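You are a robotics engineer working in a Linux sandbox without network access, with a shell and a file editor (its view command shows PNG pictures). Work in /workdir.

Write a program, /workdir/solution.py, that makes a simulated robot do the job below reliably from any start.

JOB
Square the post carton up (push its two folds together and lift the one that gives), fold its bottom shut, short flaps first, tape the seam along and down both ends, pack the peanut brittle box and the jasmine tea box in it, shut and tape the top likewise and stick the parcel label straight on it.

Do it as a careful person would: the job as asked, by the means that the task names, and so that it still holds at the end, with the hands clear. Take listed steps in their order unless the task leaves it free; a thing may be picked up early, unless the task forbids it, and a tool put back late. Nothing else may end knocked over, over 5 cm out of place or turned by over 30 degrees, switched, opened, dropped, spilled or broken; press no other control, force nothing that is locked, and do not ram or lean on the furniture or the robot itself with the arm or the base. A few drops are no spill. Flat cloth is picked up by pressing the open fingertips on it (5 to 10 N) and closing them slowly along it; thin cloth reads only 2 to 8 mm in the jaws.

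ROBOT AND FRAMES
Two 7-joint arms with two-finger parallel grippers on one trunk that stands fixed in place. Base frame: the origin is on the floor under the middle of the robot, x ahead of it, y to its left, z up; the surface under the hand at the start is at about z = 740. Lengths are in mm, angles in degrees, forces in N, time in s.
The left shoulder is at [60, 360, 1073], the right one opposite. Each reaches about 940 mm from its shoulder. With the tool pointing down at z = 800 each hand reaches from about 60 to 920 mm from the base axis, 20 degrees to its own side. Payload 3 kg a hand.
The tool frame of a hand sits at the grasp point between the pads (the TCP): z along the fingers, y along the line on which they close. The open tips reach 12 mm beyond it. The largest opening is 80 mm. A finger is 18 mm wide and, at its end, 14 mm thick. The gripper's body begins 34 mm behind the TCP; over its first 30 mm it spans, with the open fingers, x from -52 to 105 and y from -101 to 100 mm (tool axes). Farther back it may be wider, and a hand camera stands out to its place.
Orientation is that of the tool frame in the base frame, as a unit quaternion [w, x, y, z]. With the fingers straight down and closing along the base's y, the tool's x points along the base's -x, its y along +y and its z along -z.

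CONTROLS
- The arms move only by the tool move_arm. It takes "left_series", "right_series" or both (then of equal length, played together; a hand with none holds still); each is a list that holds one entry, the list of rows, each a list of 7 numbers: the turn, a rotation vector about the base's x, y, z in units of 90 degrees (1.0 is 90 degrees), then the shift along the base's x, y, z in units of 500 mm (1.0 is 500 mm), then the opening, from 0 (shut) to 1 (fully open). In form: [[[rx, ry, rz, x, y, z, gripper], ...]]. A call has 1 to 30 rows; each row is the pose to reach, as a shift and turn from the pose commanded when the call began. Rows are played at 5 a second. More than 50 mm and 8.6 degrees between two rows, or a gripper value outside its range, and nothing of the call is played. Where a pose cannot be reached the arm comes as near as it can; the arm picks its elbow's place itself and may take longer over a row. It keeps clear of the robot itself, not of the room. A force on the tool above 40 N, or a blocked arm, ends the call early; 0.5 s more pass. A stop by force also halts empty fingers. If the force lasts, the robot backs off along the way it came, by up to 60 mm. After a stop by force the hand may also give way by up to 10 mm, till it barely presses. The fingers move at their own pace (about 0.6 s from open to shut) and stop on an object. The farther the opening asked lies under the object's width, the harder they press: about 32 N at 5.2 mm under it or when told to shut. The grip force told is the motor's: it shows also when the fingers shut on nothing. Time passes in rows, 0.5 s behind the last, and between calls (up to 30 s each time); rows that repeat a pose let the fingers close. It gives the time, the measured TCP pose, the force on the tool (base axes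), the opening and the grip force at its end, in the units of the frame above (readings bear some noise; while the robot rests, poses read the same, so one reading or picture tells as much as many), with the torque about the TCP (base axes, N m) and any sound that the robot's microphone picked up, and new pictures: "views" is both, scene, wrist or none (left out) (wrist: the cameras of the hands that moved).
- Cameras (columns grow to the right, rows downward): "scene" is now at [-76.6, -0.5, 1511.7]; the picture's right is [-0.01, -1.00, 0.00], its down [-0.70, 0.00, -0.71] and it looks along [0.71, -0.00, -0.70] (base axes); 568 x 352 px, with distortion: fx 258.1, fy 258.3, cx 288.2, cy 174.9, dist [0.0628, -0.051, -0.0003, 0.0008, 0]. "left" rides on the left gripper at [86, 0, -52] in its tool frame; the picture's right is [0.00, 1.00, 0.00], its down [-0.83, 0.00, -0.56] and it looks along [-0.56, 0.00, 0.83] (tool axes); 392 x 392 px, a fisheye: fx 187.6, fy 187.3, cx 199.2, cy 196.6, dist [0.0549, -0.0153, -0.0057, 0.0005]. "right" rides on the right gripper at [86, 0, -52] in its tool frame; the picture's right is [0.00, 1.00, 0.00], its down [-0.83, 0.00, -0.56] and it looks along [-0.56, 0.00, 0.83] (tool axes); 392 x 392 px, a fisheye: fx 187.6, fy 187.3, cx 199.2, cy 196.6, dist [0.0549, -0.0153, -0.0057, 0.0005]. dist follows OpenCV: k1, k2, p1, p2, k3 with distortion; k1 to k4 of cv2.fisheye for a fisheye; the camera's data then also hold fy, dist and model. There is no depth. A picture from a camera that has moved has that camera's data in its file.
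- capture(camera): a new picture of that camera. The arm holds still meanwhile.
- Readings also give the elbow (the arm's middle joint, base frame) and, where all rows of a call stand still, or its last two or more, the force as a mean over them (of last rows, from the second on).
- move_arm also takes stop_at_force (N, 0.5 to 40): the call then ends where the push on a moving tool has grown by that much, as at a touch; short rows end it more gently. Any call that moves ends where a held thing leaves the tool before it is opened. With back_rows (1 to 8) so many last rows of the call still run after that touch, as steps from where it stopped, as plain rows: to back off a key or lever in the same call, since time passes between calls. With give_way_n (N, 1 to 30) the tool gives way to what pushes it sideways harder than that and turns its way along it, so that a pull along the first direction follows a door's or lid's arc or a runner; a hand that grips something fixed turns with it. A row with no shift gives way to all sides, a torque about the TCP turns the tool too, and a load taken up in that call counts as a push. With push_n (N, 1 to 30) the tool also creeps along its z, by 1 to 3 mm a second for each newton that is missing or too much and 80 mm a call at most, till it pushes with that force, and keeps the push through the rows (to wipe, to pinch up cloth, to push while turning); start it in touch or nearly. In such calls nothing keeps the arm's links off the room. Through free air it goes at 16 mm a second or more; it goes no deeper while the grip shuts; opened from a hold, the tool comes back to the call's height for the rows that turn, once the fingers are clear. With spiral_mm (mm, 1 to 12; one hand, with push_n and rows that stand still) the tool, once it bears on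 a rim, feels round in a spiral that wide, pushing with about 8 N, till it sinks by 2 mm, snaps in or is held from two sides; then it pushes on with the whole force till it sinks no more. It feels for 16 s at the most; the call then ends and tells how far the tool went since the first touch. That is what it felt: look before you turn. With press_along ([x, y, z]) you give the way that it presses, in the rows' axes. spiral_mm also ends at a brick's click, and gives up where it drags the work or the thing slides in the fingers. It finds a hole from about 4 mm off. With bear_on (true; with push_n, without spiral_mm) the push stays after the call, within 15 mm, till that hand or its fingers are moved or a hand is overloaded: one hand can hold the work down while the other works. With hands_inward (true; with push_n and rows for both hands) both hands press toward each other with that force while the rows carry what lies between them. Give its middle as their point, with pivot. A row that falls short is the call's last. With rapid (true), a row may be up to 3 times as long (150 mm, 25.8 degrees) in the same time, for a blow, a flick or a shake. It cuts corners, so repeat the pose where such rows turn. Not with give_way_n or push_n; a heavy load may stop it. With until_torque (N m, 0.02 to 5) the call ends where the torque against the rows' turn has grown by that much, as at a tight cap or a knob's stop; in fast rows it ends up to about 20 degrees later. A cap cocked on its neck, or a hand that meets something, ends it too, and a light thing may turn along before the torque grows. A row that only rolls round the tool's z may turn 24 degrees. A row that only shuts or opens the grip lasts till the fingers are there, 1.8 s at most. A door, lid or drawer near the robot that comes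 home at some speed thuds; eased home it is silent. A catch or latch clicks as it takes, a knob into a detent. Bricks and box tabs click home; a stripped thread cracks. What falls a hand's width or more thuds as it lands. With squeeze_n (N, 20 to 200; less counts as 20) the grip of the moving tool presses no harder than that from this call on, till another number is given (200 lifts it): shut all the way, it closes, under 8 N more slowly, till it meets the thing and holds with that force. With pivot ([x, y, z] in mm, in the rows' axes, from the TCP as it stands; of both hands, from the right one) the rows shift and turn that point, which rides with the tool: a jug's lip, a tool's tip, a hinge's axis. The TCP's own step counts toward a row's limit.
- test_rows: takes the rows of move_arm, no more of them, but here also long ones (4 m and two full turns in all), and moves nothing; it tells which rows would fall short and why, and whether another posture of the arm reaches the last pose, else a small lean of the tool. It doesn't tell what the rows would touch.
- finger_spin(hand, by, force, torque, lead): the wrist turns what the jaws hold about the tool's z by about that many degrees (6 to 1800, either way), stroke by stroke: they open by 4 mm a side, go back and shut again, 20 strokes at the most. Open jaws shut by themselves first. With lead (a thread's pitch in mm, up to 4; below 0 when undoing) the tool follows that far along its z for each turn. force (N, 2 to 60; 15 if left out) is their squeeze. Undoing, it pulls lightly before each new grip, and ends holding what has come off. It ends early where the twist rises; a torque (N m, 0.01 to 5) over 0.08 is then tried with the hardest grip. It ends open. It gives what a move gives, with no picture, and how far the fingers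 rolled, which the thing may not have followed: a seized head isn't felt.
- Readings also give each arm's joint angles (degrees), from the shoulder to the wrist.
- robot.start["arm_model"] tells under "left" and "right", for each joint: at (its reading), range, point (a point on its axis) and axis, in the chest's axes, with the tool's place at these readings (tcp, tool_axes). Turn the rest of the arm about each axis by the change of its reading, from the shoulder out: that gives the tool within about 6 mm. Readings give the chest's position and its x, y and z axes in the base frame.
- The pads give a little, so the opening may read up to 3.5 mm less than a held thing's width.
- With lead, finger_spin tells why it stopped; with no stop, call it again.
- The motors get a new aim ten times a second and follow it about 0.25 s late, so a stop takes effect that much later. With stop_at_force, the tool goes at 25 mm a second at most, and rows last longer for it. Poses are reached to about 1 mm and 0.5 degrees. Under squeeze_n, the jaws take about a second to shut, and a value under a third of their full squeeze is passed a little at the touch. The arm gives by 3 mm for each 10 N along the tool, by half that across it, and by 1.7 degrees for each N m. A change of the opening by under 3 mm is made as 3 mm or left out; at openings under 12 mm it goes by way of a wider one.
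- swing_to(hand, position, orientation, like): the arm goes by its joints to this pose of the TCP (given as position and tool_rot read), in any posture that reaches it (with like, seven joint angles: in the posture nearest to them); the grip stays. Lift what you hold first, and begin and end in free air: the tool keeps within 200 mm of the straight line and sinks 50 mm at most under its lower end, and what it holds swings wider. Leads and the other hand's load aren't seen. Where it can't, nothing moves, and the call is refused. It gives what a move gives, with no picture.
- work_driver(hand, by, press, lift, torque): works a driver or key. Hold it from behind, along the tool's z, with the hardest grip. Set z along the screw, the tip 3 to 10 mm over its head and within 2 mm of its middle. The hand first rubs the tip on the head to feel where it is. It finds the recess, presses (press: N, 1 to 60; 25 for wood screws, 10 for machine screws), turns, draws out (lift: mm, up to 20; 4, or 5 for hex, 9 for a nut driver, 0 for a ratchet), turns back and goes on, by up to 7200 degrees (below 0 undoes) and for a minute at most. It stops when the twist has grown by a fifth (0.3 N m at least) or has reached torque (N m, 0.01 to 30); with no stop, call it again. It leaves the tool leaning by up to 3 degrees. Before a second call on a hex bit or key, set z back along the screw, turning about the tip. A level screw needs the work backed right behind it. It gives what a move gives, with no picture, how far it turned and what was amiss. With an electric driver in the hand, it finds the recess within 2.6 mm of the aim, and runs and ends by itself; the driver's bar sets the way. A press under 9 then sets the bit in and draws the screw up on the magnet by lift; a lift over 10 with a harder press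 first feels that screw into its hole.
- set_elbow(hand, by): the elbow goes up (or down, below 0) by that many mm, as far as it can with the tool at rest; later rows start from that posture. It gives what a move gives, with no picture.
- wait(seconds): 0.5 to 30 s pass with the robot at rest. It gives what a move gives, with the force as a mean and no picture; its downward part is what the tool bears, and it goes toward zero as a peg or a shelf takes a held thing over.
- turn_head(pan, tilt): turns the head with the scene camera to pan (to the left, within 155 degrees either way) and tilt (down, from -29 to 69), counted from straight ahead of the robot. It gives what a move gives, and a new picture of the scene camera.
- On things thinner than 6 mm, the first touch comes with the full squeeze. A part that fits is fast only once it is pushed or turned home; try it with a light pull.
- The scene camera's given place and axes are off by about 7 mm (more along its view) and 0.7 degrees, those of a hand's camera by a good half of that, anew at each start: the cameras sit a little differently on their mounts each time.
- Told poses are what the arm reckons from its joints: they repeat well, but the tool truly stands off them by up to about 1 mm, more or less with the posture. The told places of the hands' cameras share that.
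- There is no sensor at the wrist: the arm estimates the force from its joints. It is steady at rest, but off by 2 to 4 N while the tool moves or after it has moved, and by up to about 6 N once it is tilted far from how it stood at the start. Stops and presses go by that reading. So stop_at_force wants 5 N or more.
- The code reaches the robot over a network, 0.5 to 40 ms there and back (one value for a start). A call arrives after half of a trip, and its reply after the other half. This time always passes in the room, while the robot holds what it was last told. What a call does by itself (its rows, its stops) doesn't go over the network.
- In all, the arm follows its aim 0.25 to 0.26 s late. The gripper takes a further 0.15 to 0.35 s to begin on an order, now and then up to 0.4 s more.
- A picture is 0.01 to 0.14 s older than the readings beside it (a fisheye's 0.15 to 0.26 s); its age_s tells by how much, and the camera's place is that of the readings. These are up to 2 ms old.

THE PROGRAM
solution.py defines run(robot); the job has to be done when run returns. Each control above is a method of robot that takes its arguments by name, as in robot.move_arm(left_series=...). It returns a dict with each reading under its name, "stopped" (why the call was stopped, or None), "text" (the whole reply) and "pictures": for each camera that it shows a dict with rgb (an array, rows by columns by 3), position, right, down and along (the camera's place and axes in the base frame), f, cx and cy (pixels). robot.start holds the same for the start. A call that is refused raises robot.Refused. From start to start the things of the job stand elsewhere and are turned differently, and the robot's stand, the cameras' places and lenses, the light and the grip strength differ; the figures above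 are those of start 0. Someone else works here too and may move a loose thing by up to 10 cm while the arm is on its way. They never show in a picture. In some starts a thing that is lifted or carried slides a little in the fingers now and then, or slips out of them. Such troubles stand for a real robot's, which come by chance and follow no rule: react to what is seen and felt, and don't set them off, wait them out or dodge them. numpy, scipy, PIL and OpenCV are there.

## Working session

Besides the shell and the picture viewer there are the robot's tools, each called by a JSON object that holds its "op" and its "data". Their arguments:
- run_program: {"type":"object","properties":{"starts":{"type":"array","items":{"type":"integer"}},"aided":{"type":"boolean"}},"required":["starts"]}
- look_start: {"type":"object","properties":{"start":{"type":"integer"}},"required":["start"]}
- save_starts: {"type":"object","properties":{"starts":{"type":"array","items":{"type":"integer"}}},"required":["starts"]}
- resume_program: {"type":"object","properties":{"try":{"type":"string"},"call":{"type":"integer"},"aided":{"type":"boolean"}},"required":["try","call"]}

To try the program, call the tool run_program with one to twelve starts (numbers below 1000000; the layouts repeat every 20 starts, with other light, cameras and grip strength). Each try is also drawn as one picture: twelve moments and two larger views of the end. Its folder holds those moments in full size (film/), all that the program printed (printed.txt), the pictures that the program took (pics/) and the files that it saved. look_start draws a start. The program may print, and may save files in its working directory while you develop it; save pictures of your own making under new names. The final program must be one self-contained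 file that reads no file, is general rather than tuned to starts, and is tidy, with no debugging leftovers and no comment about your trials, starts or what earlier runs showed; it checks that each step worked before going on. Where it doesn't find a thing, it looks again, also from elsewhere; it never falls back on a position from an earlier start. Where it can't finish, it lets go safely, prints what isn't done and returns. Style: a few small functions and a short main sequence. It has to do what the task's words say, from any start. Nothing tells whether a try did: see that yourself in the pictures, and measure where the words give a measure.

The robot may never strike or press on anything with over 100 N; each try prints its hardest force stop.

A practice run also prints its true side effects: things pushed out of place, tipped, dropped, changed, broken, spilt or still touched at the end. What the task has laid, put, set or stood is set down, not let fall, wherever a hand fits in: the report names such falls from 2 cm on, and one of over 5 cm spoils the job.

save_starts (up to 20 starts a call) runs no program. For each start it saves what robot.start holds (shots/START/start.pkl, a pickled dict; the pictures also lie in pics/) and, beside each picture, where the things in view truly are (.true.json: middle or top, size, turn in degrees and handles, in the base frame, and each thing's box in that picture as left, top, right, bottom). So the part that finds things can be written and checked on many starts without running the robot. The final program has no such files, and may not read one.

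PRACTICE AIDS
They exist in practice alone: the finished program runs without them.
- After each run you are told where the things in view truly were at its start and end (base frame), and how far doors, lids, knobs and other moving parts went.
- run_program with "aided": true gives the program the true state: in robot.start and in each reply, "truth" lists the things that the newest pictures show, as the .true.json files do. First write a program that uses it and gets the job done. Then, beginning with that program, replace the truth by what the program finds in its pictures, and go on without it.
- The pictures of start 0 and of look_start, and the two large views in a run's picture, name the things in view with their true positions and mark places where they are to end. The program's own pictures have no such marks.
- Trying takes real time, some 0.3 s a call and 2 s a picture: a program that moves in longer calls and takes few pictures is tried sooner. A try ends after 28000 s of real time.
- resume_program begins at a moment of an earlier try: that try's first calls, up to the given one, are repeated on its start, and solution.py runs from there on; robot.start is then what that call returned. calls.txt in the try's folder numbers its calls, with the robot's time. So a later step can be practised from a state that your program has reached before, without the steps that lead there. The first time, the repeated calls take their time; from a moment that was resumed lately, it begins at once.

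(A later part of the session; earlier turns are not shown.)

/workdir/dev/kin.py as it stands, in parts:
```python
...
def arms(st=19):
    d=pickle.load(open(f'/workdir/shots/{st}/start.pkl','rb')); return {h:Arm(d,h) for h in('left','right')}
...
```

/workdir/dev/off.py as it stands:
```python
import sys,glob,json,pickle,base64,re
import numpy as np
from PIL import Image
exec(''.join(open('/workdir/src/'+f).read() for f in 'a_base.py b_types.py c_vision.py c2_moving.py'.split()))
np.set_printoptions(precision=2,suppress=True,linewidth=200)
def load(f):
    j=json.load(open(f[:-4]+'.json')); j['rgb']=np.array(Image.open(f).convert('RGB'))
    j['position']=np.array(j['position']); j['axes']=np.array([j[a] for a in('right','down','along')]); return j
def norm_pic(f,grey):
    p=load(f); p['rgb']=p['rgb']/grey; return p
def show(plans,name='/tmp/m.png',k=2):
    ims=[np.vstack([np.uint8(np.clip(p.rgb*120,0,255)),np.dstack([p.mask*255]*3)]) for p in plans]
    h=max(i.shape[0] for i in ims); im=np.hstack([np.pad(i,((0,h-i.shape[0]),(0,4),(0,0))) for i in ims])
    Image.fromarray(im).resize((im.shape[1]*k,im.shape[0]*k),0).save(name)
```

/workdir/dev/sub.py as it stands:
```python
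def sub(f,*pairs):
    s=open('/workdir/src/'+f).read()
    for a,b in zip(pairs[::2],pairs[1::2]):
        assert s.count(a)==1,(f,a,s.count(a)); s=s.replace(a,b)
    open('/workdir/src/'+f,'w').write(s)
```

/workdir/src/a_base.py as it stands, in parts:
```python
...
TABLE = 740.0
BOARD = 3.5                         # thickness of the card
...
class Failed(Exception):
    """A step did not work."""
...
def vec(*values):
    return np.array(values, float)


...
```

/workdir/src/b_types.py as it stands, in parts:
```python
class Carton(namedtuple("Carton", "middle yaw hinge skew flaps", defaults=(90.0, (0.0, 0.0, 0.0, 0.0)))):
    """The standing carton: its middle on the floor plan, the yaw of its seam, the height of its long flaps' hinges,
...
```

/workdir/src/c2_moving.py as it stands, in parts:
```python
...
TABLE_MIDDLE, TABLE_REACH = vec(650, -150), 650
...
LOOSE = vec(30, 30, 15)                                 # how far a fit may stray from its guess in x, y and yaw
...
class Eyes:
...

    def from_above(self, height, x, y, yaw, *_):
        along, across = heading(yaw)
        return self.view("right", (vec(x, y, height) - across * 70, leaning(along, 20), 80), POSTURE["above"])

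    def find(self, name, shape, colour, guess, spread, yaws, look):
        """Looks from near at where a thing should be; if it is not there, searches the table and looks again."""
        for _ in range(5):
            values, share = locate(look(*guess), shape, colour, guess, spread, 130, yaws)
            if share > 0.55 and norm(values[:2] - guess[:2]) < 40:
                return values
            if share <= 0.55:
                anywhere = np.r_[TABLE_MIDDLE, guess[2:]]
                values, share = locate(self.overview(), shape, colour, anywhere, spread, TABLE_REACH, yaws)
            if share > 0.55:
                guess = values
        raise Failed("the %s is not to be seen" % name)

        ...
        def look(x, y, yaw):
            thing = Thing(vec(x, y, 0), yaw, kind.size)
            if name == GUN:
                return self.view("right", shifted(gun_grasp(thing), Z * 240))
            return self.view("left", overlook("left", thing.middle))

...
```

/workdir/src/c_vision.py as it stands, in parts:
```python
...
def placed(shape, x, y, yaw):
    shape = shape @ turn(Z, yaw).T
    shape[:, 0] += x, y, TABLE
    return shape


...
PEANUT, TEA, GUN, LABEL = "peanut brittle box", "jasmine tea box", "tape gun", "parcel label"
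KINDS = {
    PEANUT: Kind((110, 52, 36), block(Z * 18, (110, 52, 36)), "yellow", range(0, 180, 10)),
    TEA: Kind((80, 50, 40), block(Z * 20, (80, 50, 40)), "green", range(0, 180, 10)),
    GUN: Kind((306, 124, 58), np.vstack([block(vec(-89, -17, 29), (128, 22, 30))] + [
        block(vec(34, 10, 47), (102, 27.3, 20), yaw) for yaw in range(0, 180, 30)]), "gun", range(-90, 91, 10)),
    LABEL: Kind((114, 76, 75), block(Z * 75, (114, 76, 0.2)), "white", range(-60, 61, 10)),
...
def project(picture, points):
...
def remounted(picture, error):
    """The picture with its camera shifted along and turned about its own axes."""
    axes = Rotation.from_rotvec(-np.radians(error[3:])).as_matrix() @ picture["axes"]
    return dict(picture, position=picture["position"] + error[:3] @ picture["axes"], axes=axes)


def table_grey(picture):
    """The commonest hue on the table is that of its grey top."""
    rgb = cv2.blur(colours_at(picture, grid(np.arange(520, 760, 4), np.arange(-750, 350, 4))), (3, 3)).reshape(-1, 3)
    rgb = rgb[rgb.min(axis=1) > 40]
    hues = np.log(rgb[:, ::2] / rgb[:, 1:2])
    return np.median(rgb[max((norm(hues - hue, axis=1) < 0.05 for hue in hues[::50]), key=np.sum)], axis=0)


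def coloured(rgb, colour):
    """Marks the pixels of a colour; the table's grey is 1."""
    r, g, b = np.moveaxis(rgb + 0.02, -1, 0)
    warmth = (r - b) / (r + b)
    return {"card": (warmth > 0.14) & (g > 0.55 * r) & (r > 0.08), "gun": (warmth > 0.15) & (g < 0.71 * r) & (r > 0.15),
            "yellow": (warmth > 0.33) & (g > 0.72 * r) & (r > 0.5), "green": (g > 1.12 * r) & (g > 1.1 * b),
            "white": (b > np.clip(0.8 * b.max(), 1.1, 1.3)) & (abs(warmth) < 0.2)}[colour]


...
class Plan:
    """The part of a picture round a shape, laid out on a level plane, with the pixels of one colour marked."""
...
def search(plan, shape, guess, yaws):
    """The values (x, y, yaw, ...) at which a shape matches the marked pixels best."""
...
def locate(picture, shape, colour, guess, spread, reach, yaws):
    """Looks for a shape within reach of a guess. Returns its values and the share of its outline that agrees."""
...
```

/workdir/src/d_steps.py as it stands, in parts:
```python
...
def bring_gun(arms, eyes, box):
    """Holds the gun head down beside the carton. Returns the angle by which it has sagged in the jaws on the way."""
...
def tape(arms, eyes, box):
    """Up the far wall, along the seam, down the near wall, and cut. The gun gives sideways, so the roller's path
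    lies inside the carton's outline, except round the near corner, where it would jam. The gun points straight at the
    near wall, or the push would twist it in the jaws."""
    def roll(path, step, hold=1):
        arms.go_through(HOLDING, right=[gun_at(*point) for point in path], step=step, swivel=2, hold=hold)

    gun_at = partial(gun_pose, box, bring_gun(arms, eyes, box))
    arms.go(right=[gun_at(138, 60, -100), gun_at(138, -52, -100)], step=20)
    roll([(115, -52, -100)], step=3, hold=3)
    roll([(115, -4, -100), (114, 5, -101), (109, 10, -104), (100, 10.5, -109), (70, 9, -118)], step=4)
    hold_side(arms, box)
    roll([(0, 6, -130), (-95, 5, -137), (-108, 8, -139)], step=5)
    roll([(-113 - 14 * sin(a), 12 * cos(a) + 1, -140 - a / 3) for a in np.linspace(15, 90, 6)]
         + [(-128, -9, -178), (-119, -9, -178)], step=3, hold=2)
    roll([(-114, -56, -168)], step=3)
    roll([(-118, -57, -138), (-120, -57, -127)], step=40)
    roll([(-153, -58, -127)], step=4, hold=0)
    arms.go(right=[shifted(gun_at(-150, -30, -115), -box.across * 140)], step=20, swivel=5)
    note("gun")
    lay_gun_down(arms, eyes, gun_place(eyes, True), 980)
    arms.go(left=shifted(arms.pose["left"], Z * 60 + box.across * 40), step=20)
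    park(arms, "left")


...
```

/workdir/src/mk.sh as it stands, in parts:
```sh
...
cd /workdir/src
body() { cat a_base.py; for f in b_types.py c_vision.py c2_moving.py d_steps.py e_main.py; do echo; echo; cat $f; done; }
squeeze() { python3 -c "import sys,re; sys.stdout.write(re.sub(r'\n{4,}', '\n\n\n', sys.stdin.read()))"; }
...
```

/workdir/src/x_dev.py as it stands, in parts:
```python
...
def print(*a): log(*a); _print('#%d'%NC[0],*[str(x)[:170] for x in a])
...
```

View /tmp/m.png

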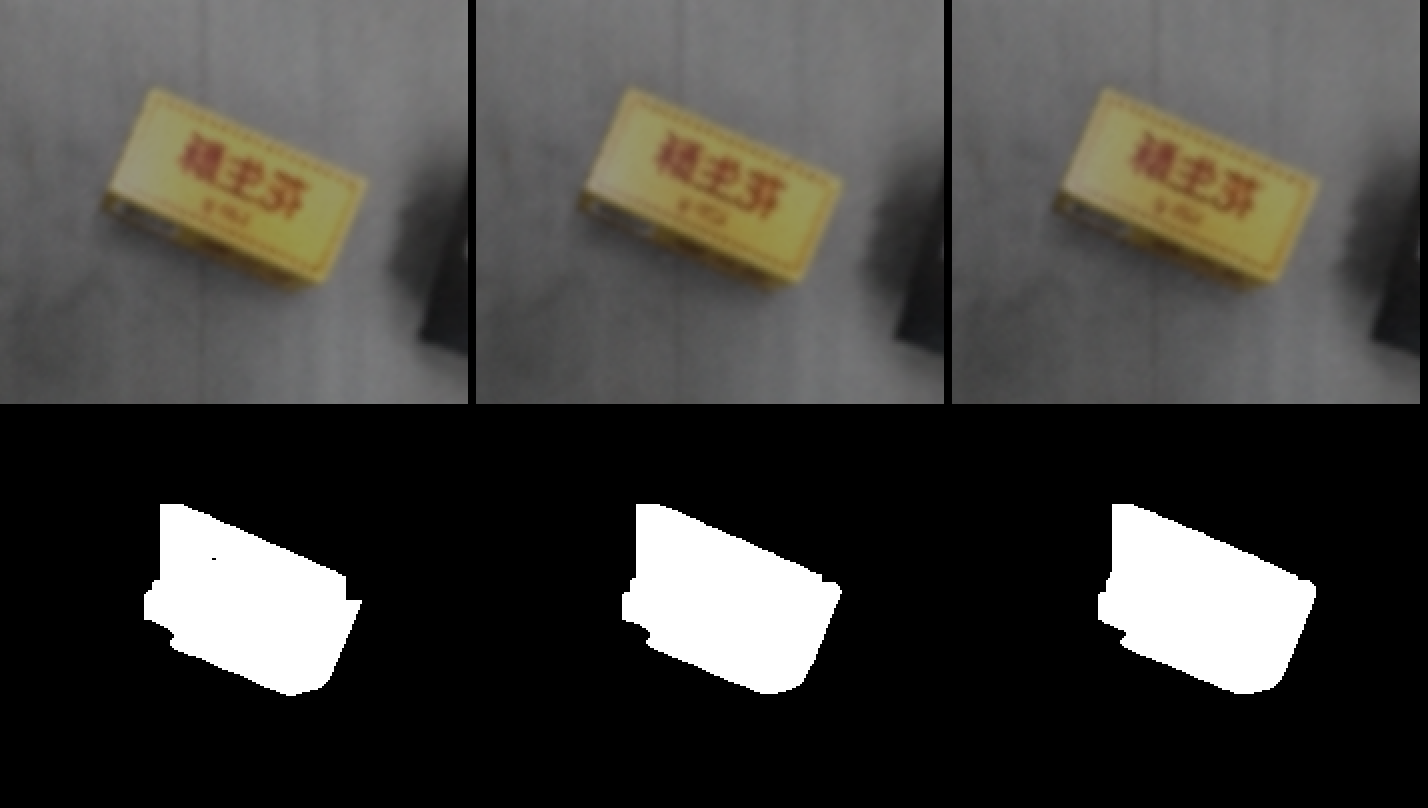

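```bash
cd /workdir; cat > dev/reg.py <<'E'
exec(open('/workdir/dev/off.py').read())
import os
def truth(start):
    T={}
    for f in glob.glob('/workdir/shots/%d/pics/*.true.json'%(start%20)):
        j=json.load(open(f)); j=j if isinstance(j,list) else j.get('things',j)
        for t in j: T[t['name']]=t
    return T
name={'p':PEANUT,'t':TEA,'l':LABEL}[sys.argv[1]]; K=KINDS[name]
for d in sorted(x for pat in sys.argv[2:] for x in glob.glob('/workdir/runs/%s_*'%pat)):
    T=truth(int(d.split('start')[1])); c=np.array(T[name]['centre']); fs=sorted(glob.glob(d+'/pics/*_left.png'))
    if len(fs)<6: continue
    g=table_grey(load(fs[1])); mount=np.zeros(6)
    if os.path.exists(d+'/state2.txt'): mount=pickle.loads(base64.b64decode(open(d+'/state2.txt').read()))[1]['mount']['left']
    out=[]
    for f in (fs[5:8] if name!=LABEL else fs[5:]):
        p=remounted(norm_pic(f,g),mount); u,v=project(p,(c*[1,1,0]+Z*TABLE)[None])
        if np.hypot(u-199,v-197)>25: continue
        val,q=locate(p,partial(placed,K.blocks),K.colour,vec(*c[:2],0),LOOSE,130,K.yaws)
        out.append('%.2f %s'%(q,(val[:2]-c[:2]).round(1))); break
    sc=sorted(glob.glob(d+'/pics/*_scene.png')); gs=table_grey(load(sc[2]))
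    val,q=locate(norm_pic(sc[4],gs),partial(placed,K.blocks),K.colour,vec(*TABLE_MIDDLE,0),LOOSE,650,K.yaws)
    print(d[14:].replace('_start','/'),int(g[1]),out,'scene %d %.2f %.0f'%(gs[1],q,norm(val[:2]-c[:2])))
E
python3 dev/reg.py p 090 097 099 > /tmp/old.txt; cd dev; python3 - <<'E'
from sub import sub
sub('c_vision.py','''    return {"card": (warmth > 0.14) & (g > 0.55 * r) & (r > 0.08), "gun": (warmth > 0.15) & (g < 0.71 * r) & (r > 0.15),
            "yellow": (warmth > 0.33) & (g > 0.72 * r) & (r > 0.5), "green": (g > 1.12 * r) & (g > 1.1 * b),
''','''    pale = (warmth > 0.1) & (g > 0.93 * r) & (r > 1.15)     # yellow, where it is overexposed
    return {"card": (warmth > 0.14) & (g > 0.55 * r) & (r > 0.08), "gun": (warmth > 0.15) & (g < 0.71 * r) & (r > 0.15),
            "yellow": (warmth > 0.33) & (g > 0.72 * r) & (r > 0.5) | pale, "green": (g > 1.12 * r) & (g > 1.1 * b),
''')
E
cd ..; python3 dev/reg.py p 090 097 099 > /tmp/new.txt; paste /tmp/old.txt <(cut -d' ' -f3- /tmp/new.txt)
```

```text
090/40 132 ['0.96 [-61.   12.6]'] scene 121 0.89 13	['0.96 [-61.   12.6]'] scene 121 0.89 13
090/41 123 ['0.96 [-50.6  59.4]'] scene 118 1.00 24	['0.96 [-50.6  59.4]'] scene 118 1.00 24
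090/42 128 [] scene 155 1.00 8	[] scene 155 1.00 8
090/43 122 [] scene 113 1.00 6	[] scene 113 1.00 6
090/44 116 [] scene 115 1.00 17	[] scene 115 1.00 17
090/45 111 [] scene 133 1.00 10	[] scene 133 1.00 10
090/46 169 [] scene 161 1.00 19	[] scene 161 1.00 20
090/47 137 [] scene 138 1.00 4	[] scene 138 1.00 4
090/48 91 [] scene 99 1.00 18	[] scene 99 1.00 18
090/49 114 [] scene 113 1.00 5	[] scene 113 1.00 5
097/46 168 [] scene 161 1.00 19	[] scene 161 1.00 20
097/48 91 [] scene 99 1.00 18	[] scene 99 1.00 18
097/50 129 [] scene 120 0.98 6	[] scene 120 0.98 6
097/51 139 [] scene 151 1.00 30	[] scene 151 1.00 30
097/52 129 [] scene 151 1.00 21	[] scene 151 1.00 21
097/53 104 [] scene 104 1.00 14	[] scene 104 1.00 14
097/54 108 [] scene 107 1.00 13	[] scene 107 1.00 13
097/55 158 [] scene 155 1.00 8	[] scene 155 1.00 8
097/56 150 [] scene 141 1.00 11	[] scene 141 1.00 11
097/57 141 [] scene 101 1.00 30	[] scene 101 1.00 30
097/58 104 [] scene 99 0.98 11	[] scene 99 0.98 11
097/59 109 ['0.96 [-1.4 -0.2]'] scene 125 1.00 2	['0.91 [-0.1 -0.4]'] scene 125 1.00 2
099/100 138 ['0.96 [-56.    5.6]'] scene 124 0.99 29	['0.96 [-56.    5.6]'] scene 124 0.99 29
099/101 204 [] scene 166 0.84 10	[] scene 166 1.00 9
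099/102 121 [] scene 131 1.00 17	[] scene 131 1.00 17
099/103 107 [] scene 116 1.00 10	[] scene 116 1.00 10
099/104 154 [] scene 137 0.96 20	[] scene 137 0.96 20
099/105 110 [] scene 124 1.00 4	[] scene 124 1.00 4
099/106 141 [] scene 126 1.00 4	[] scene 126 1.00 4
099/107 160 [] scene 129 0.99 9	[] scene 129 0.99 9
099/108 157 [] scene 141 1.00 11	[] scene 141 1.00 11
099/109 120 [] scene 115 1.00 6	[] scene 115 1.00 6
099/110 133 [] scene 118 0.95 8	[] scene 118 0.95 8
099/111 126 [] scene 122 0.96 24	[] scene 122 0.96 24
```

```bash
cd /workdir; sed -i 's/np.hypot(u-199,v-197)>25/np.hypot(u-199,v-170)>30/' dev/reg.py; python3 dev/reg.py p 090 097 099 > /tmp/new.txt; cp src/c_vision.py /tmp/cv.py; sed -i 's/ | pale, /, /' src/c_vision.py;  python3 dev/reg.py p 090 097 099 > /tmp/old.txt; cp /tmp/cv.py src/c_vision.py; paste <(sed 's/ scene.*//' /tmp/old.txt) <(cut -d' ' -f3- /tmp/new.txt | sed 's/ scene.*//'); python3 dev/reg.py t 090 097 099 | sed 's/  */ /g' | tr '\n' ';'; echo;  python3 dev/reg.py l 090 097 099| sed 's/  */ /g' | tr '\n' ';'
```

```text
090/40 132 ['0.93 [0.1 1.4]']	['0.93 [0.1 1.4]']
090/41 123 ['0.99 [-0.2 -1.2]']	['0.99 [-0.2 -1.2]']
090/42 128 ['0.96 [0.1 1.7]']	['0.96 [0.1 1.7]']
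090/43 122 ['1.00 [ 1.9 -0.3]']	['1.00 [ 1.9 -0.3]']
090/44 116 ['1.00 [1.  1.1]']	['1.00 [1.  1.1]']
090/45 111 ['1.00 [ 1.5 -1. ]']	['1.00 [ 1.5 -1. ]']
090/46 169 ['0.68 [2.7 1.3]']	['1.00 [2.6 1. ]']
090/47 137 ['0.97 [-0.9 -0.3]']	['0.97 [-0.9 -0.3]']
090/48 91 ['1.00 [1.2 2.2]']	['1.00 [1.2 2.2]']
090/49 114 ['1.00 [ 0.3 -0.9]']	['1.00 [ 0.3 -0.9]']
097/46 168 ['0.70 [2.2 0.9]']	['0.99 [2.2 0.5]']
097/48 91 ['1.00 [0.9 1.8]']	['1.00 [0.9 1.8]']
097/50 129 ['0.95 [1.6 0.2]']	['0.95 [1.6 0.2]']
097/51 139 ['0.90 [ 0.7 -0.2]']	['0.90 [ 0.7 -0.2]']
097/52 129 ['1.00 [1.2 1.2]']	['1.00 [1.2 1.2]']
097/53 104 ['1.00 [-0.1 -0.3]']	['1.00 [-0.1 -0.3]']
097/54 108 ['0.96 [2.1 0.2]']	['0.96 [2.1 0.2]']
097/55 158 ['0.99 [-1.8 -2.6]']	['1.00 [-1.7 -2.6]']
097/56 150 ['1.00 [ 0.8 -0.3]']	['1.00 [ 0.8 -0.3]']
097/57 141 ['1.00 [-0.7 -0.8]']	['1.00 [-0.7 -0.8]']
097/58 104 ['1.00 [1.  0.2]']	['1.00 [1.  0.2]']
097/59 109 ['0.95 [-0.2  0.3]']	['0.95 [-0.2  0.3]']
099/100 138 ['0.96 [ 4.  -4.9]']	['0.96 [ 4.  -4.9]']
099/101 204 ['0.43 [ 0.2 -5.6]']	['0.97 [-0.5 -5.7]']
099/102 121 ['0.77 [6.7 2.7]']	['0.77 [6.7 2.7]']
099/103 107 ['1.00 [ 3.2 -8.7]']	['1.00 [ 3.2 -8.7]']
099/104 154 ['0.75 [ 0.8 -1.9]']	['0.75 [ 0.8 -1.9]']
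099/105 110 ['1.00 [ 3.6 -1.9]']	['1.00 [ 3.6 -1.9]']
099/106 141 ['1.00 [-0.8 -0.5]']	['1.00 [-0.8 -0.5]']
099/107 160 ['1.00 [-2.2  3.3]']	['1.00 [-2.2  3.3]']
099/108 157 ['1.00 [6.8 0.1]']	['1.00 [ 7.  -0.1]']
099/109 120 ['1.00 [-1.9 -0.8]']	['1.00 [-1.9 -0.8]']
099/110 133 ['0.94 [ 6.3 -5.4]']	['0.94 [ 6.3 -5.4]']
099/111 126 ['0.79 [5.1 1.3]']	['0.79 [5.1 1.3]']
090/40 132 [] scene 121 1.00 15;090/41 123 [] scene 118 1.00 19;090/42 128 ['1.00 [-0.6 2.4]'] scene 155 0.97 6;090/43 122 ['0.96 [ 2.2 -1. ]'] scene 113 0.97 9;090/44 116 ['1.00 [-1. 1.4]'] scene 115 1.00 12;090/45 111 ['0.96 [ 1.6 -1.3]'] scene 133 1.00 12;090/46 169 [] scene 161 0.97 20;090/47 137 ['0.87 [-0.2 0.7]'] scene 138 0.98 6;090/48 91 ['1.00 [1. 2.2]'] scene 99 0.90 21;090/49 114 ['0.97 [-0.3 -0.2]'] scene 113 1.00 5;097/46 168 [] scene 161 0.97 20;097/48 91 ['1.00 [0.8 1.7]'] scene 99 0.90 21;097/50 129 [] scene 120 0.97 5;097/51 139 ['0.98 [ 1.5 -1.4]'] scene 151 1.00 31;097/52 129 ['0.96 [0.9 0.3]'] scene 151 0.97 21;097/53 104 [] scene 104 1.00 16;097/54 108 ['0.96 [ 2.9 -0.8]'] scene 107 1.00 17;097/55 158 [] scene 155 1.00 8;097/56 150 [] scene 141 1.00 10;097/57 141 [] scene 101 0.92 33;097/58 104 ['0.89 [ 1.2 -0.2]'] scene 99 0.97 11;097/59 109 [] scene 125 0.95 4;099/100 138 ['0.98 [ 6. -6.5]'] scene 124 1.00 40;099/101 204 [] scene 166 0.96 12;099/102 121 ['1.00 [5.3 3.1]'] scene 131 0.98 14;099/103 107 ['0.96 [ 7.1 -7.2]'] scene 116 0.99 14;099/104 154 ['1.00 [ 3.1 -3.5]'] scene 137 0.97 23;099/105 110 ['0.97 [ 4.9 -2. ]'] scene 124 1.00 7;099/106 141 ['0.90 [0. 1.3]'] scene 126 0.98 9;099/107 160 ['0.94 [-2.5 3.6]'] scene 129 0.96 9;099/108 157 ['1.00 [6.9 1.8]'] scene 141 0.88 14;099/109 120 ['1.00 [-2.6 -1.6]'] scene 115 1.00 7;099/110 133 ['0.91 [ 7.2 -3.4]'] scene 118 0.98 9;099/111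 126 ['0.96 [ 4.9 -0.5]'] scene 122 1.00 25;
090/40 132 ['1.00 [0.4 0.4]'] scene 121 1.00 12;090/41 123 ['0.84 [ 1. -0.9]'] scene 118 1.00 21;090/42 128 ['1.00 [-0.1 1. ]'] scene 155 1.00 11;090/43 122 ['1.00 [ 1.7 -1.1]'] scene 113 1.00 6;090/44 116 ['1.00 [0.4 0.6]'] scene 115 1.00 15;090/45 111 ['0.98 [ 1.1 -1.7]'] scene 133 1.00 16;090/46 169 [] scene 161 0.98 22;090/47 137 ['1.00 [-0.1 -0.4]'] scene 138 1.00 6;090/48 91 [] scene 99 1.00 16;090/49 114 ['1.00 [0.1 0.2]'] scene 113 1.00 8;097/46 168 ['0.95 [ 3. -0.9]'] scene 161 0.98 22;097/48 91 ['1.00 [0.7 0.5]'] scene 99 1.00 16;097/50 129 ['1.00 [1.4 0.5]'] scene 120 1.00 2;097/51 139 [] scene 151 1.00 33;097/52 129 ['1.00 [0.8 0.4]'] scene 151 1.00 22;097/53 104 ['1.00 [-0.8 0.2]'] scene 104 1.00 19;097/54 108 ['1.00 [1.8 0.4]'] scene 107 1.00 23;097/55 158 ['1.00 [-1.2 -2.7]'] scene 155 1.00 6;097/56 150 ['1.00 [ 1.7 -2. ]'] scene 141 1.00 14;097/57 141 ['1.00 [-0.4 -1.2]'] scene 101 1.00 30;097/58 104 ['0.94 [ 0.8 -0.7]'] scene 99 1.00 13;097/59 109 ['1.00 [-0.1 -1.1]'] scene 125 1.00 8;099/100 138 ['1.00 [ 4.4 -5. ]'] scene 124 1.00 38;099/101 204 [] scene 166 1.00 10;099/102 121 ['1.00 [6.6 1.5]'] scene 131 1.00 18;099/103 107 ['0.98 [ 4.7 -8. ]'] scene 116 1.00 13;099/104 154 ['0.91 [ 4.6 -4.6]'] scene 137 1.00 21;099/105 110 ['1.00 [ 4.2 -2. ]'] scene 124 1.00 6;099/106 141 ['1.00 [-0.4 0.3]'] scene 126 1.00 11;099/107 160 ['1.00 [-2.9 3.4]'] scene 129 1.00 6;099/108 157 ['1.00 [ 7.2 -0.4]'] scene 141 1.00 10;099/109 120 ['1.00 [-2.3 -0. ]'] scene 115 1.00 9;099/110 133 ['1.00 [ 6.4 -3.8]'] scene 118 1.00 4;099/111 126 ['1.00 [ 5.6 -1. ]'] scene 122 1.00 30;
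```

```bash
cd /workdir/dev; python3 - <<'E'
from sub import sub
sub('c2_moving.py','''        """Looks from near at where a thing should be; if it is not there, searches the table and looks again."""
        for _ in range(5):
            values, share = locate(look(*guess), shape, colour, guess, spread, 130, yaws)
''','''        """Looks from near at where a thing should be; if it is not there, searches the table and looks again, at last
        from other places."""
        for aside in (0, 0), (0, 0), (0, -90), (80, 0), (-70, -60):
            values, share = locate(look(*guess[:2] + aside, guess[2]), shape, colour, guess, spread, 130, yaws)
''','def from_above(self, height, x, y, yaw, *_):','def from_above(self, height, x, y, yaw):')
sub('d_steps.py','''    gun_at = partial(gun_pose, box, bring_gun(arms, eyes, box))
''','''    gun_at = partial(gun_pose, box, bring_gun(arms, eyes, box))
    if arms.pose["left"][0][2] > box.hinge + 60:
        raise Failed("the left hand had to leave the seam for a look")
''')
E
cd ../runs; python3 - <<'E'
import glob,re,collections
S=collections.defaultdict(list)
for f in glob.glob('09[078]_*/log.txt'):
    step=None
    if 'Backing' in open(f).read(): continue
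    for l in open(f):
        m=re.search(r'STEP (\d+)',l)
        if m: step=int(m[1]); k=collections.Counter()
        m=re.search(r'see (\w+) (\w+) \[.*?\] ([\d.]+)',l)
        if m:
            k[m[1]]+=1; S[step,m[1],m[2],k[m[1]] if step not in(2,3) else 0].append(float(m[3]))
for key in sorted(S): v=sorted(S[key]); print(key,len(v),v[:3],v[len(v)//2],v[-1])
E
```

```text
(0, 'card', 'fish', 2) 14 [0.56, 0.57, 0.97] 1.0 1.0
(0, 'card', 'radi', 1) 14 [0.95, 0.98, 1.0] 1.0 1.0
(0, 'green', 'radi', 1) 14 [0.91, 0.91, 0.95] 0.98 1.0
(0, 'gun', 'fish', 2) 1 [0.93] 0.93 0.93
(0, 'gun', 'fish', 3) 1 [0.86] 0.86 0.86
(0, 'gun', 'radi', 1) 14 [0.54, 0.72, 0.73] 0.75 0.79
(0, 'white', 'radi', 1) 14 [1.0, 1.0, 1.0] 1.0 1.0
(0, 'yellow', 'radi', 1) 14 [0.97, 0.98, 1.0] 1.0 1.0
(1, 'gun', 'fish', 1) 1 [0.84] 0.84 0.84
(2, 'green', 'fish', 0) 16 [0.9, 0.91, 0.91] 0.98 1.0
(2, 'yellow', 'fish', 0) 21 [0.95, 0.95, 0.95] 1.0 1.0
(3, 'card', 'fish', 0) 45 [0.83, 0.86, 0.87] 1.0 1.0
(4, 'card', 'fish', 1) 15 [0.83, 0.83, 0.86] 0.87 0.91
(4, 'card', 'fish', 2) 15 [0.92, 0.96, 0.96] 0.99 1.0
(5, 'card', 'fish', 1) 15 [0.94, 0.95, 0.96] 0.99 1.0
(5, 'card', 'fish', 2) 15 [0.95, 0.96, 0.96] 0.98 1.0
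(5, 'card', 'fish', 3) 15 [0.9, 0.98, 0.98] 1.0 1.0
(5, 'card', 'fish', 4) 15 [0.91, 0.97, 0.98] 0.99 1.0
(5, 'card', 'fish', 5) 15 [0.93, 0.97, 0.98] 0.99 1.0
(5, 'card', 'fish', 6) 15 [0.91, 0.98, 0.98] 0.99 1.0
(5, 'card', 'fish', 7) 15 [0.9, 0.91, 0.93] 0.98 1.0
(5, 'card', 'fish', 8) 15 [0.87, 0.89, 0.9] 0.96 0.99
(5, 'card', 'fish', 9) 15 [0.67, 0.69, 0.71] 0.72 0.96
(5, 'card', 'fish', 10) 15 [0.81, 0.85, 0.85] 0.87 0.97
(5, 'card', 'fish', 11) 2 [0.82, 0.84] 0.84 0.84
(5, 'gun', 'fish', 1) 15 [0.82, 0.83, 0.84] 0.89 0.93
(6, 'card', 'fish', 1) 15 [0.81, 0.83, 0.83] 0.85 0.92
(7, 'card', 'fish', 1) 15 [0.81, 0.86, 0.86] 0.9 0.93
(7, 'card', 'fish', 2) 15 [0.9, 0.94, 0.94] 0.99 1.0
(8, 'card', 'fish', 1) 15 [0.93, 0.94, 0.96] 0.97 1.0
(8, 'card', 'fish', 2) 15 [0.93, 0.94, 0.95] 0.99 1.0
(9, 'card', 'fish', 1) 15 [0.93, 0.94, 0.95] 0.99 1.0
(9, 'yellow', 'fish', 1) 15 [0.0, 0.2, 0.21] 0.28 0.37
(9, 'yellow', 'fish', 2) 15 [0.85, 0.86, 0.95] 1.0 1.0
(9, 'yellow', 'fish', 3) 15 [0.61, 0.82, 0.86] 0.88 0.92
(10, 'card', 'fish', 1) 15 [0.93, 0.96, 0.98] 1.0 1.0
(10, 'green', 'fish', 1) 15 [0.0, 0.0, 0.0] 0.0 0.0
(10, 'green', 'fish', 2) 15 [0.9, 0.92, 0.94] 0.98 1.0
(10, 'green', 'fish', 3) 15 [0.63, 0.74, 0.74] 0.74 0.77
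(11, 'card', 'fish', 1) 15 [0.92, 0.98, 0.98] 1.0 1.0
(11, 'card', 'fish', 2) 15 [0.98, 0.98, 0.98] 1.0 1.0
(12, 'card', 'fish', 1) 15 [0.98, 0.98, 0.99] 1.0 1.0
(12, 'card', 'fish', 2) 15 [0.88, 0.93, 0.95] 0.98 1.0
(13, 'card', 'fish', 1) 15 [0.89, 0.92, 0.94] 0.98 1.0
(13, 'card', 'fish', 2) 15 [0.95, 0.96, 0.98] 1.0 1.0
(13, 'card', 'fish', 3) 15 [0.93, 0.98, 0.99] 1.0 1.0
(13, 'card', 'fish', 4) 15 [0.95, 0.98, 0.99] 1.0 1.0
(13, 'card', 'fish', 5) 15 [0.95, 0.98, 0.99] 1.0 1.0
(13, 'card', 'fish', 6) 15 [0.95, 0.99, 0.99] 1.0 1.0
(13, 'card', 'fish', 7) 15 [0.95, 0.97, 0.97] 1.0 1.0
(13, 'card', 'fish', 8) 15 [0.94, 0.97, 0.97] 1.0 1.0
(13, 'card', 'fish', 9) 15 [0.68, 0.69, 0.69] 0.72 0.97
(13, 'card', 'fish', 10) 15 [0.8, 0.82, 0.83] 0.84 0.9
(13, 'gun', 'fish', 1) 15 [0.82, 0.82, 0.83] 0.88 0.92
(14, 'white', 'fish', 1) 15 [0.86, 0.94, 1.0] 1.0 1.0
(15, 'card', 'fish', 1) 15 [0.81, 0.81, 0.81] 0.83 0.9
(15, 'card', 'fish', 2) 15 [0.81, 0.81, 0.82] 0.84 0.9
(15, 'white', 'fish', 1) 15 [0.0, 0.0, 0.0] 0.17 0.92
(15, 'white', 'fish', 2) 14 [0.88, 0.89, 0.89] 1.0 1.0
(16, 'card', 'fish', 1) 15 [0.8, 0.81, 0.82] 0.83 0.95
(17, 'gun', 'fish', 1) 1 [0.86] 0.86 0.86
```

```bash
cd /workdir; cat > /tmp/a.py <<'E'
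exec(open('/workdir/dev/off.py').read())
plans=[]
for d in sorted(glob.glob('/workdir/runs/09[078]_*')):
    try: k,st,_,n=pickle.loads(base64.b64decode(open(d+'/state11.txt').read()))
    except Exception: continue
    box=Carton(*st['box']); res=[]
    fs=[f for f in sorted(glob.glob(d+'/pics/*_right.png')) if abs(load(f)['position'][0]-box.middle[0]+90)<25 and load(f)['position'][2]<1150 and abs(load(f)['position'][1]-box.middle[1])<60]
    for f,name,h in (fs[1],PEANUT,BOARD),(fs[3],TEA,BOARD+36):
        p=remounted(norm_pic(f,st['grey']['right']),st['mount']['right']); K=KINDS[name]
        bl=K.blocks+np.outer((1,0,0,0),Z*h)
        v,q=locate(p,partial(placed,bl),K.colour,vec(*box.middle[:2],0),LOOSE,90,K.yaws); res.append(round(float(q),2))
        if q<0.72 or (len(plans)<2): plans.append(Plan(p,placed(bl,*v),K.colour,30,1))
    print(d[-11:],res,end='; ')
show(plans[:6])
E
python3 /tmp/a.py
```

```text
090_start40 [0.29, 0.0]; 090_start41 [0.89, 0.74]; 090_start42 [0.9, 0.76]; 090_start43 [0.0, 0.0]; 090_start44 [0.31, 0.0]; 090_start45 [0.0, 0.0]; 090_start47 [0.93, 0.74]; 090_start49 [0.29, 0.0]; 097_start46 [0.93, 0.73]; 097_start48 [0.87, 0.74]; 097_start50 [0.89, 0.75]; 097_start52 [0.0, 0.0]; 097_start53 [0.86, 0.74]; 097_start54 [0.88, 0.77]; 097_start55 [0.87, 0.74]; 097_start56 [0.0, 0.0]; 097_start57 [0.88, 0.75]; 097_start58 [0.88, 0.75]; 097_start59 [0.89, 0.75]; 098_start51 [0.61, 0.74]; 
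```

View /tmp/m.png

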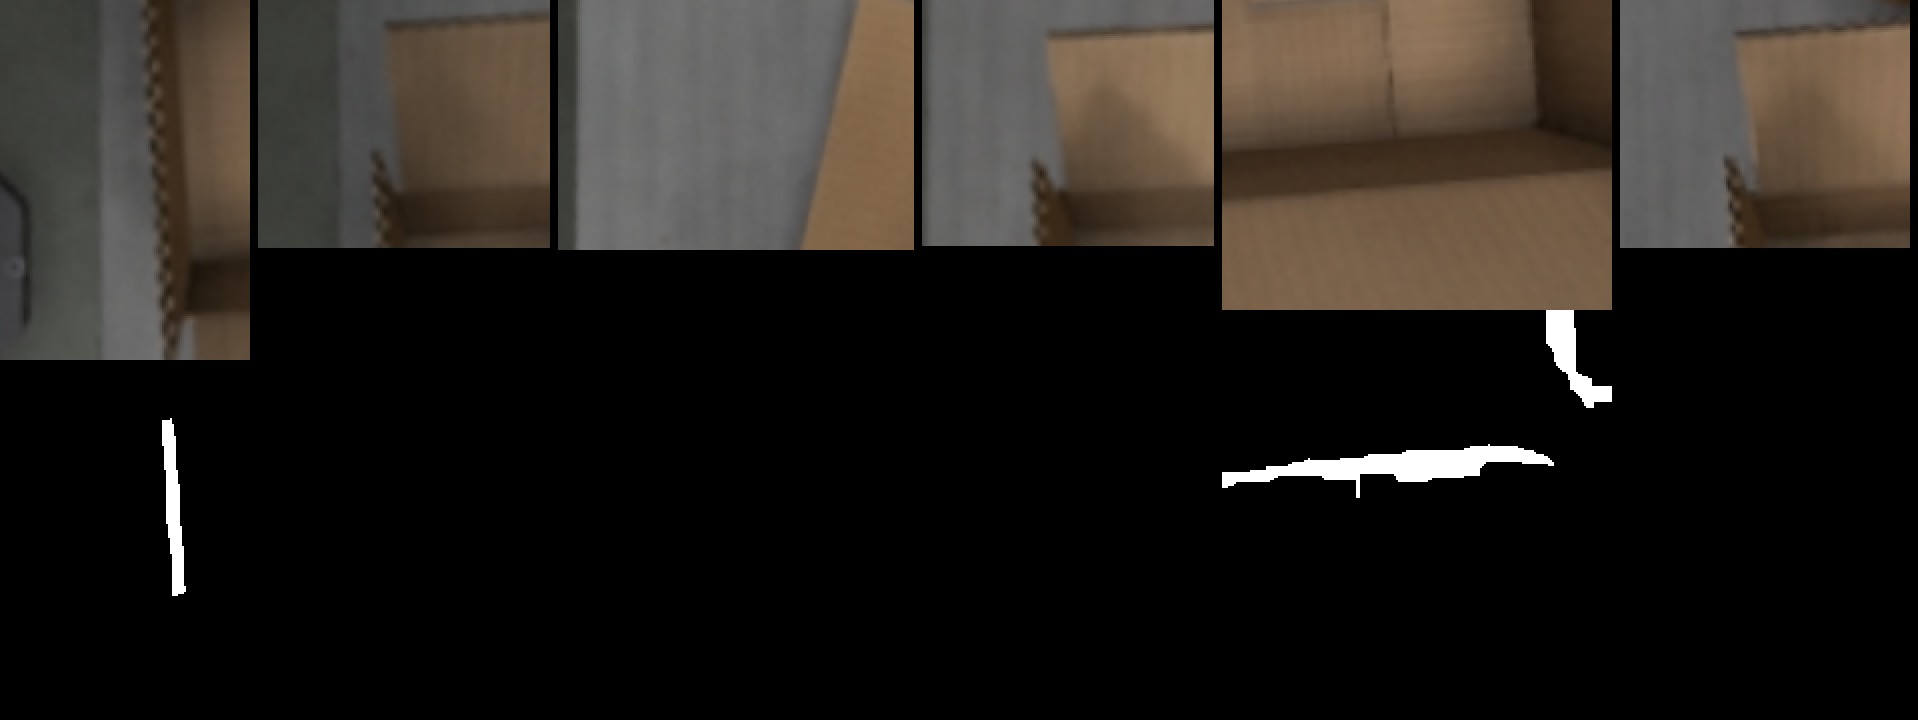

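```bash
cd /workdir; sed -i "s#'/workdir/runs/09\[078\]_\*'#'/workdir/runs/09[78]_start5[18]'#; s/if q<0.72 or (len(plans)<2)/if 1/" /tmp/a.py; python3 /tmp/a.py
```

```text
097_start58 [0.88, 0.75]; 098_start51 [0.61, 0.74]; 
```

View /tmp/m.png

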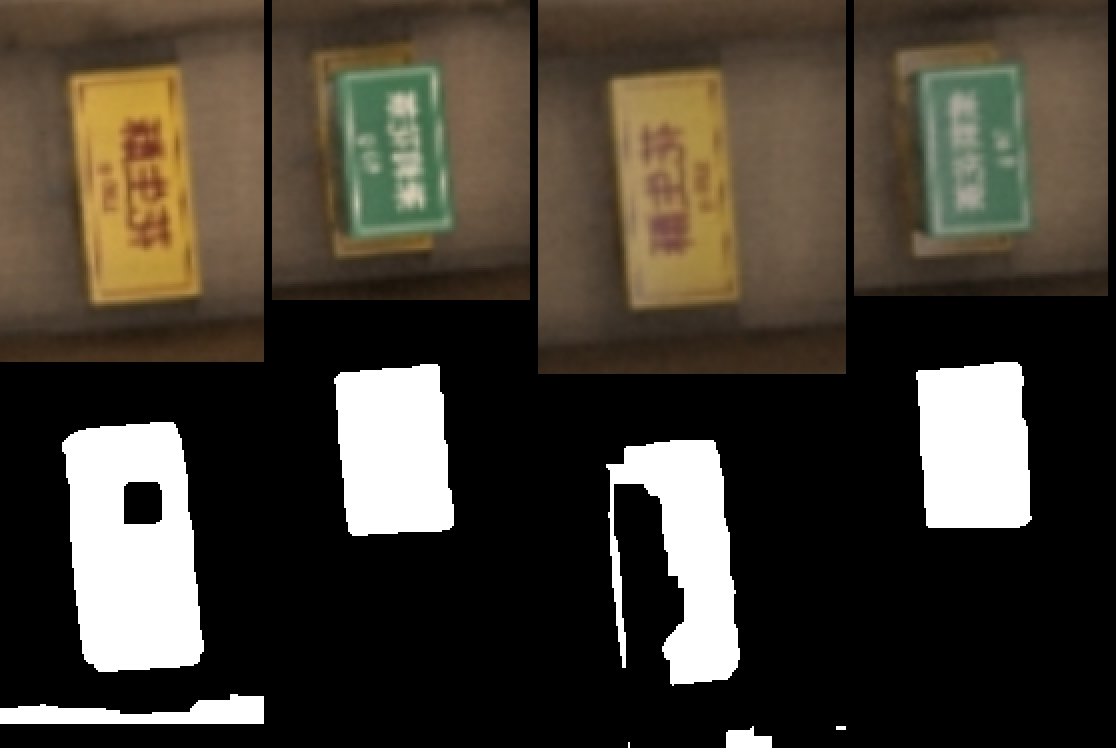

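```bash
cd /workdir; cat > dev/reg2.py <<'E'
exec(open('/workdir/dev/off.py').read())
K=KINDS[PEANUT]; bl=K.blocks+np.outer((1,0,0,0),Z*BOARD); A=[];P=[]
for d in sorted(glob.glob('/workdir/runs/09[078]_*')):
    try: k,st,_,n=pickle.loads(base64.b64decode(open(d+'/state11.txt').read()))
    except Exception: continue
    box=Carton(*st['box']); res=[]
    for f in sorted(glob.glob(d+'/pics/*_right.png')):
        j=json.load(open(f[:-4]+'.json')); pos=j['position']
        if abs(pos[0]-box.middle[0]+90)<12 and pos[2]<1150 and abs(pos[1]-box.middle[1])<60 and abs(j['right'][1]/j['right'][0]-np.tan(np.radians(box.yaw)))<0.04:
            p=remounted(norm_pic(f,st['grey']['right']),st['mount']['right'])
            v,q=locate(p,partial(placed,bl),K.colour,vec(*box.middle[:2],0),LOOSE,90,K.yaws); res.append(round(float(q),2))
    if len(res)>=4: A.append(res[0]); P.append(res[-3])
print('absent',sorted(A)); print('present',sorted(P))
E
python3 dev/reg2.py; cd dev;  python3 - <<'E'
from sub import sub
sub('c_vision.py','''    pale = (warmth > 0.1) & (g > 0.93 * r) & (r > 1.15)     # yellow, where it is overexposed
''','''    hue = (g - b) / np.maximum(r - b, 0.01)                 # glare leaves it as it is
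''','''(warmth > 0.33) & (g > 0.72 * r) & (r > 0.5) | pale''','''(warmth > 0.12) & (hue > 0.66) & (r > 0.5)''')
E
cd ..; python3 dev/reg2.py;  python3 dev/reg.py p 090 097 099 > /tmp/new2.txt; paste /tmp/new.txt <(cut -d' ' -f3- /tmp/new2.txt)
```

```text
absent [0.0, 0.0, 0.19, 0.2, 0.23, 0.25, 0.25, 0.26, 0.29, 0.29, 0.3, 0.3, 0.31, 0.31, 0.34, 0.35, 0.38, 0.4, 0.41, 0.53]
present [0.61, 0.81, 0.83, 0.86, 0.86, 0.86, 0.87, 0.87, 0.87, 0.88, 0.88, 0.88, 0.89, 0.89, 0.89, 0.89, 0.89, 0.9, 0.93, 0.93]
absent [0.0, 0.0, 0.0, 0.0, 0.0, 0.0, 0.0, 0.0, 0.0, 0.0, 0.0, 0.0, 0.0, 0.0, 0.0, 0.0, 0.0, 0.0, 0.0, 0.0]
present [0.3, 0.31, 0.33, 0.34, 0.34, 0.34, 0.34, 0.36, 0.36, 0.37, 0.37, 0.4, 0.42, 0.45, 0.45, 0.48, 0.52, 0.61, 0.81, 0.9]
090/40 132 ['0.93 [0.1 1.4]'] scene 121 0.89 13	['0.95 [0.  1.4]'] scene 121 0.96 14
090/41 123 ['0.99 [-0.2 -1.2]'] scene 118 1.00 24	['0.99 [-0.2 -1.3]'] scene 118 1.00 24
090/42 128 ['0.96 [0.1 1.7]'] scene 155 1.00 8	['0.96 [0.  1.9]'] scene 155 1.00 7
090/43 122 ['1.00 [ 1.9 -0.3]'] scene 113 1.00 6	['1.00 [ 1.9 -0.3]'] scene 113 1.00 6
090/44 116 ['1.00 [1.  1.1]'] scene 115 1.00 17	['1.00 [0.9 1.3]'] scene 115 1.00 16
090/45 111 ['1.00 [ 1.5 -1. ]'] scene 133 1.00 10	['1.00 [ 1.6 -0.9]'] scene 133 1.00 10
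090/46 169 ['1.00 [2.6 1. ]'] scene 161 1.00 20	['0.95 [2.9 0.9]'] scene 161 1.00 20
090/47 137 ['0.97 [-0.9 -0.3]'] scene 138 1.00 4	['0.97 [-0.9 -0.3]'] scene 138 1.00 4
090/48 91 ['1.00 [1.2 2.2]'] scene 99 1.00 18	['0.98 [1.2 2.5]'] scene 99 1.00 18
090/49 114 ['1.00 [ 0.3 -0.9]'] scene 113 1.00 5	['1.00 [ 0.6 -0.9]'] scene 113 1.00 5
097/46 168 ['0.99 [2.2 0.5]'] scene 161 1.00 20	['0.98 [2.5 0.5]'] scene 161 1.00 20
097/48 91 ['1.00 [0.9 1.8]'] scene 99 1.00 18	['0.98 [1.  1.8]'] scene 99 1.00 18
097/50 129 ['0.95 [1.6 0.2]'] scene 120 0.98 6	['0.96 [1.7 0.1]'] scene 120 0.99 6
097/51 139 ['0.90 [ 0.7 -0.2]'] scene 151 1.00 30	['0.89 [ 0.9 -0.2]'] scene 151 1.00 30
097/52 129 ['1.00 [1.2 1.2]'] scene 151 1.00 21	['1.00 [1.4 1.2]'] scene 151 1.00 21
097/53 104 ['1.00 [-0.1 -0.3]'] scene 104 1.00 14	['1.00 [-0.1 -0.3]'] scene 104 1.00 15
097/54 108 ['0.96 [2.1 0.2]'] scene 107 1.00 13	['0.95 [2.3 0.3]'] scene 107 1.00 13
097/55 158 ['1.00 [-1.7 -2.6]'] scene 155 1.00 8	['1.00 [-1.5 -2.7]'] scene 155 1.00 8
097/56 150 ['1.00 [ 0.8 -0.3]'] scene 141 1.00 11	['1.00 [0.8 0. ]'] scene 141 1.00 11
097/57 141 ['1.00 [-0.7 -0.8]'] scene 101 1.00 30	['1.00 [-0.7 -0.7]'] scene 101 1.00 30
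097/58 104 ['1.00 [1.  0.2]'] scene 99 0.98 11	['1.00 [ 1.1 -0. ]'] scene 99 0.98 11
097/59 109 ['0.95 [-0.2  0.3]'] scene 125 1.00 2	['0.94 [-0.   0.5]'] scene 125 1.00 2
099/100 138 ['0.96 [ 4.  -4.9]'] scene 124 0.99 29	['0.96 [ 4.  -4.9]'] scene 124 0.99 29
099/101 204 ['0.97 [-0.5 -5.7]'] scene 166 1.00 9	['0.97 [-0.8 -6. ]'] scene 166 1.00 8
099/102 121 ['0.77 [6.7 2.7]'] scene 131 1.00 17	['0.78 [7.  2.8]'] scene 131 1.00 18
099/103 107 ['1.00 [ 3.2 -8.7]'] scene 116 1.00 10	['1.00 [ 3.4 -8.6]'] scene 116 1.00 10
099/104 154 ['0.75 [ 0.8 -1.9]'] scene 137 0.96 20	['0.73 [ 0.8 -1.7]'] scene 137 1.00 21
099/105 110 ['1.00 [ 3.6 -1.9]'] scene 124 1.00 4	['1.00 [ 3.7 -2. ]'] scene 124 1.00 4
099/106 141 ['1.00 [-0.8 -0.5]'] scene 126 1.00 4	['1.00 [-0.7 -0.4]'] scene 126 1.00 4
099/107 160 ['1.00 [-2.2  3.3]'] scene 129 0.99 9	['1.00 [-2.1  3.3]'] scene 129 0.99 9
099/108 157 ['1.00 [ 7.  -0.1]'] scene 141 1.00 11	['1.00 [7.  0.1]'] scene 141 1.00 11
099/109 120 ['1.00 [-1.9 -0.8]'] scene 115 1.00 6	['1.00 [-1.8 -0.8]'] scene 115 1.00 7
099/110 133 ['0.94 [ 6.3 -5.4]'] scene 118 0.95 8	['0.94 [ 6.4 -5.4]'] scene 118 0.89 8
099/111 126 ['0.79 [5.1 1.3]'] scene 122 0.96 24	['0.76 [5.8 1.3]'] scene 122 0.96 24
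```

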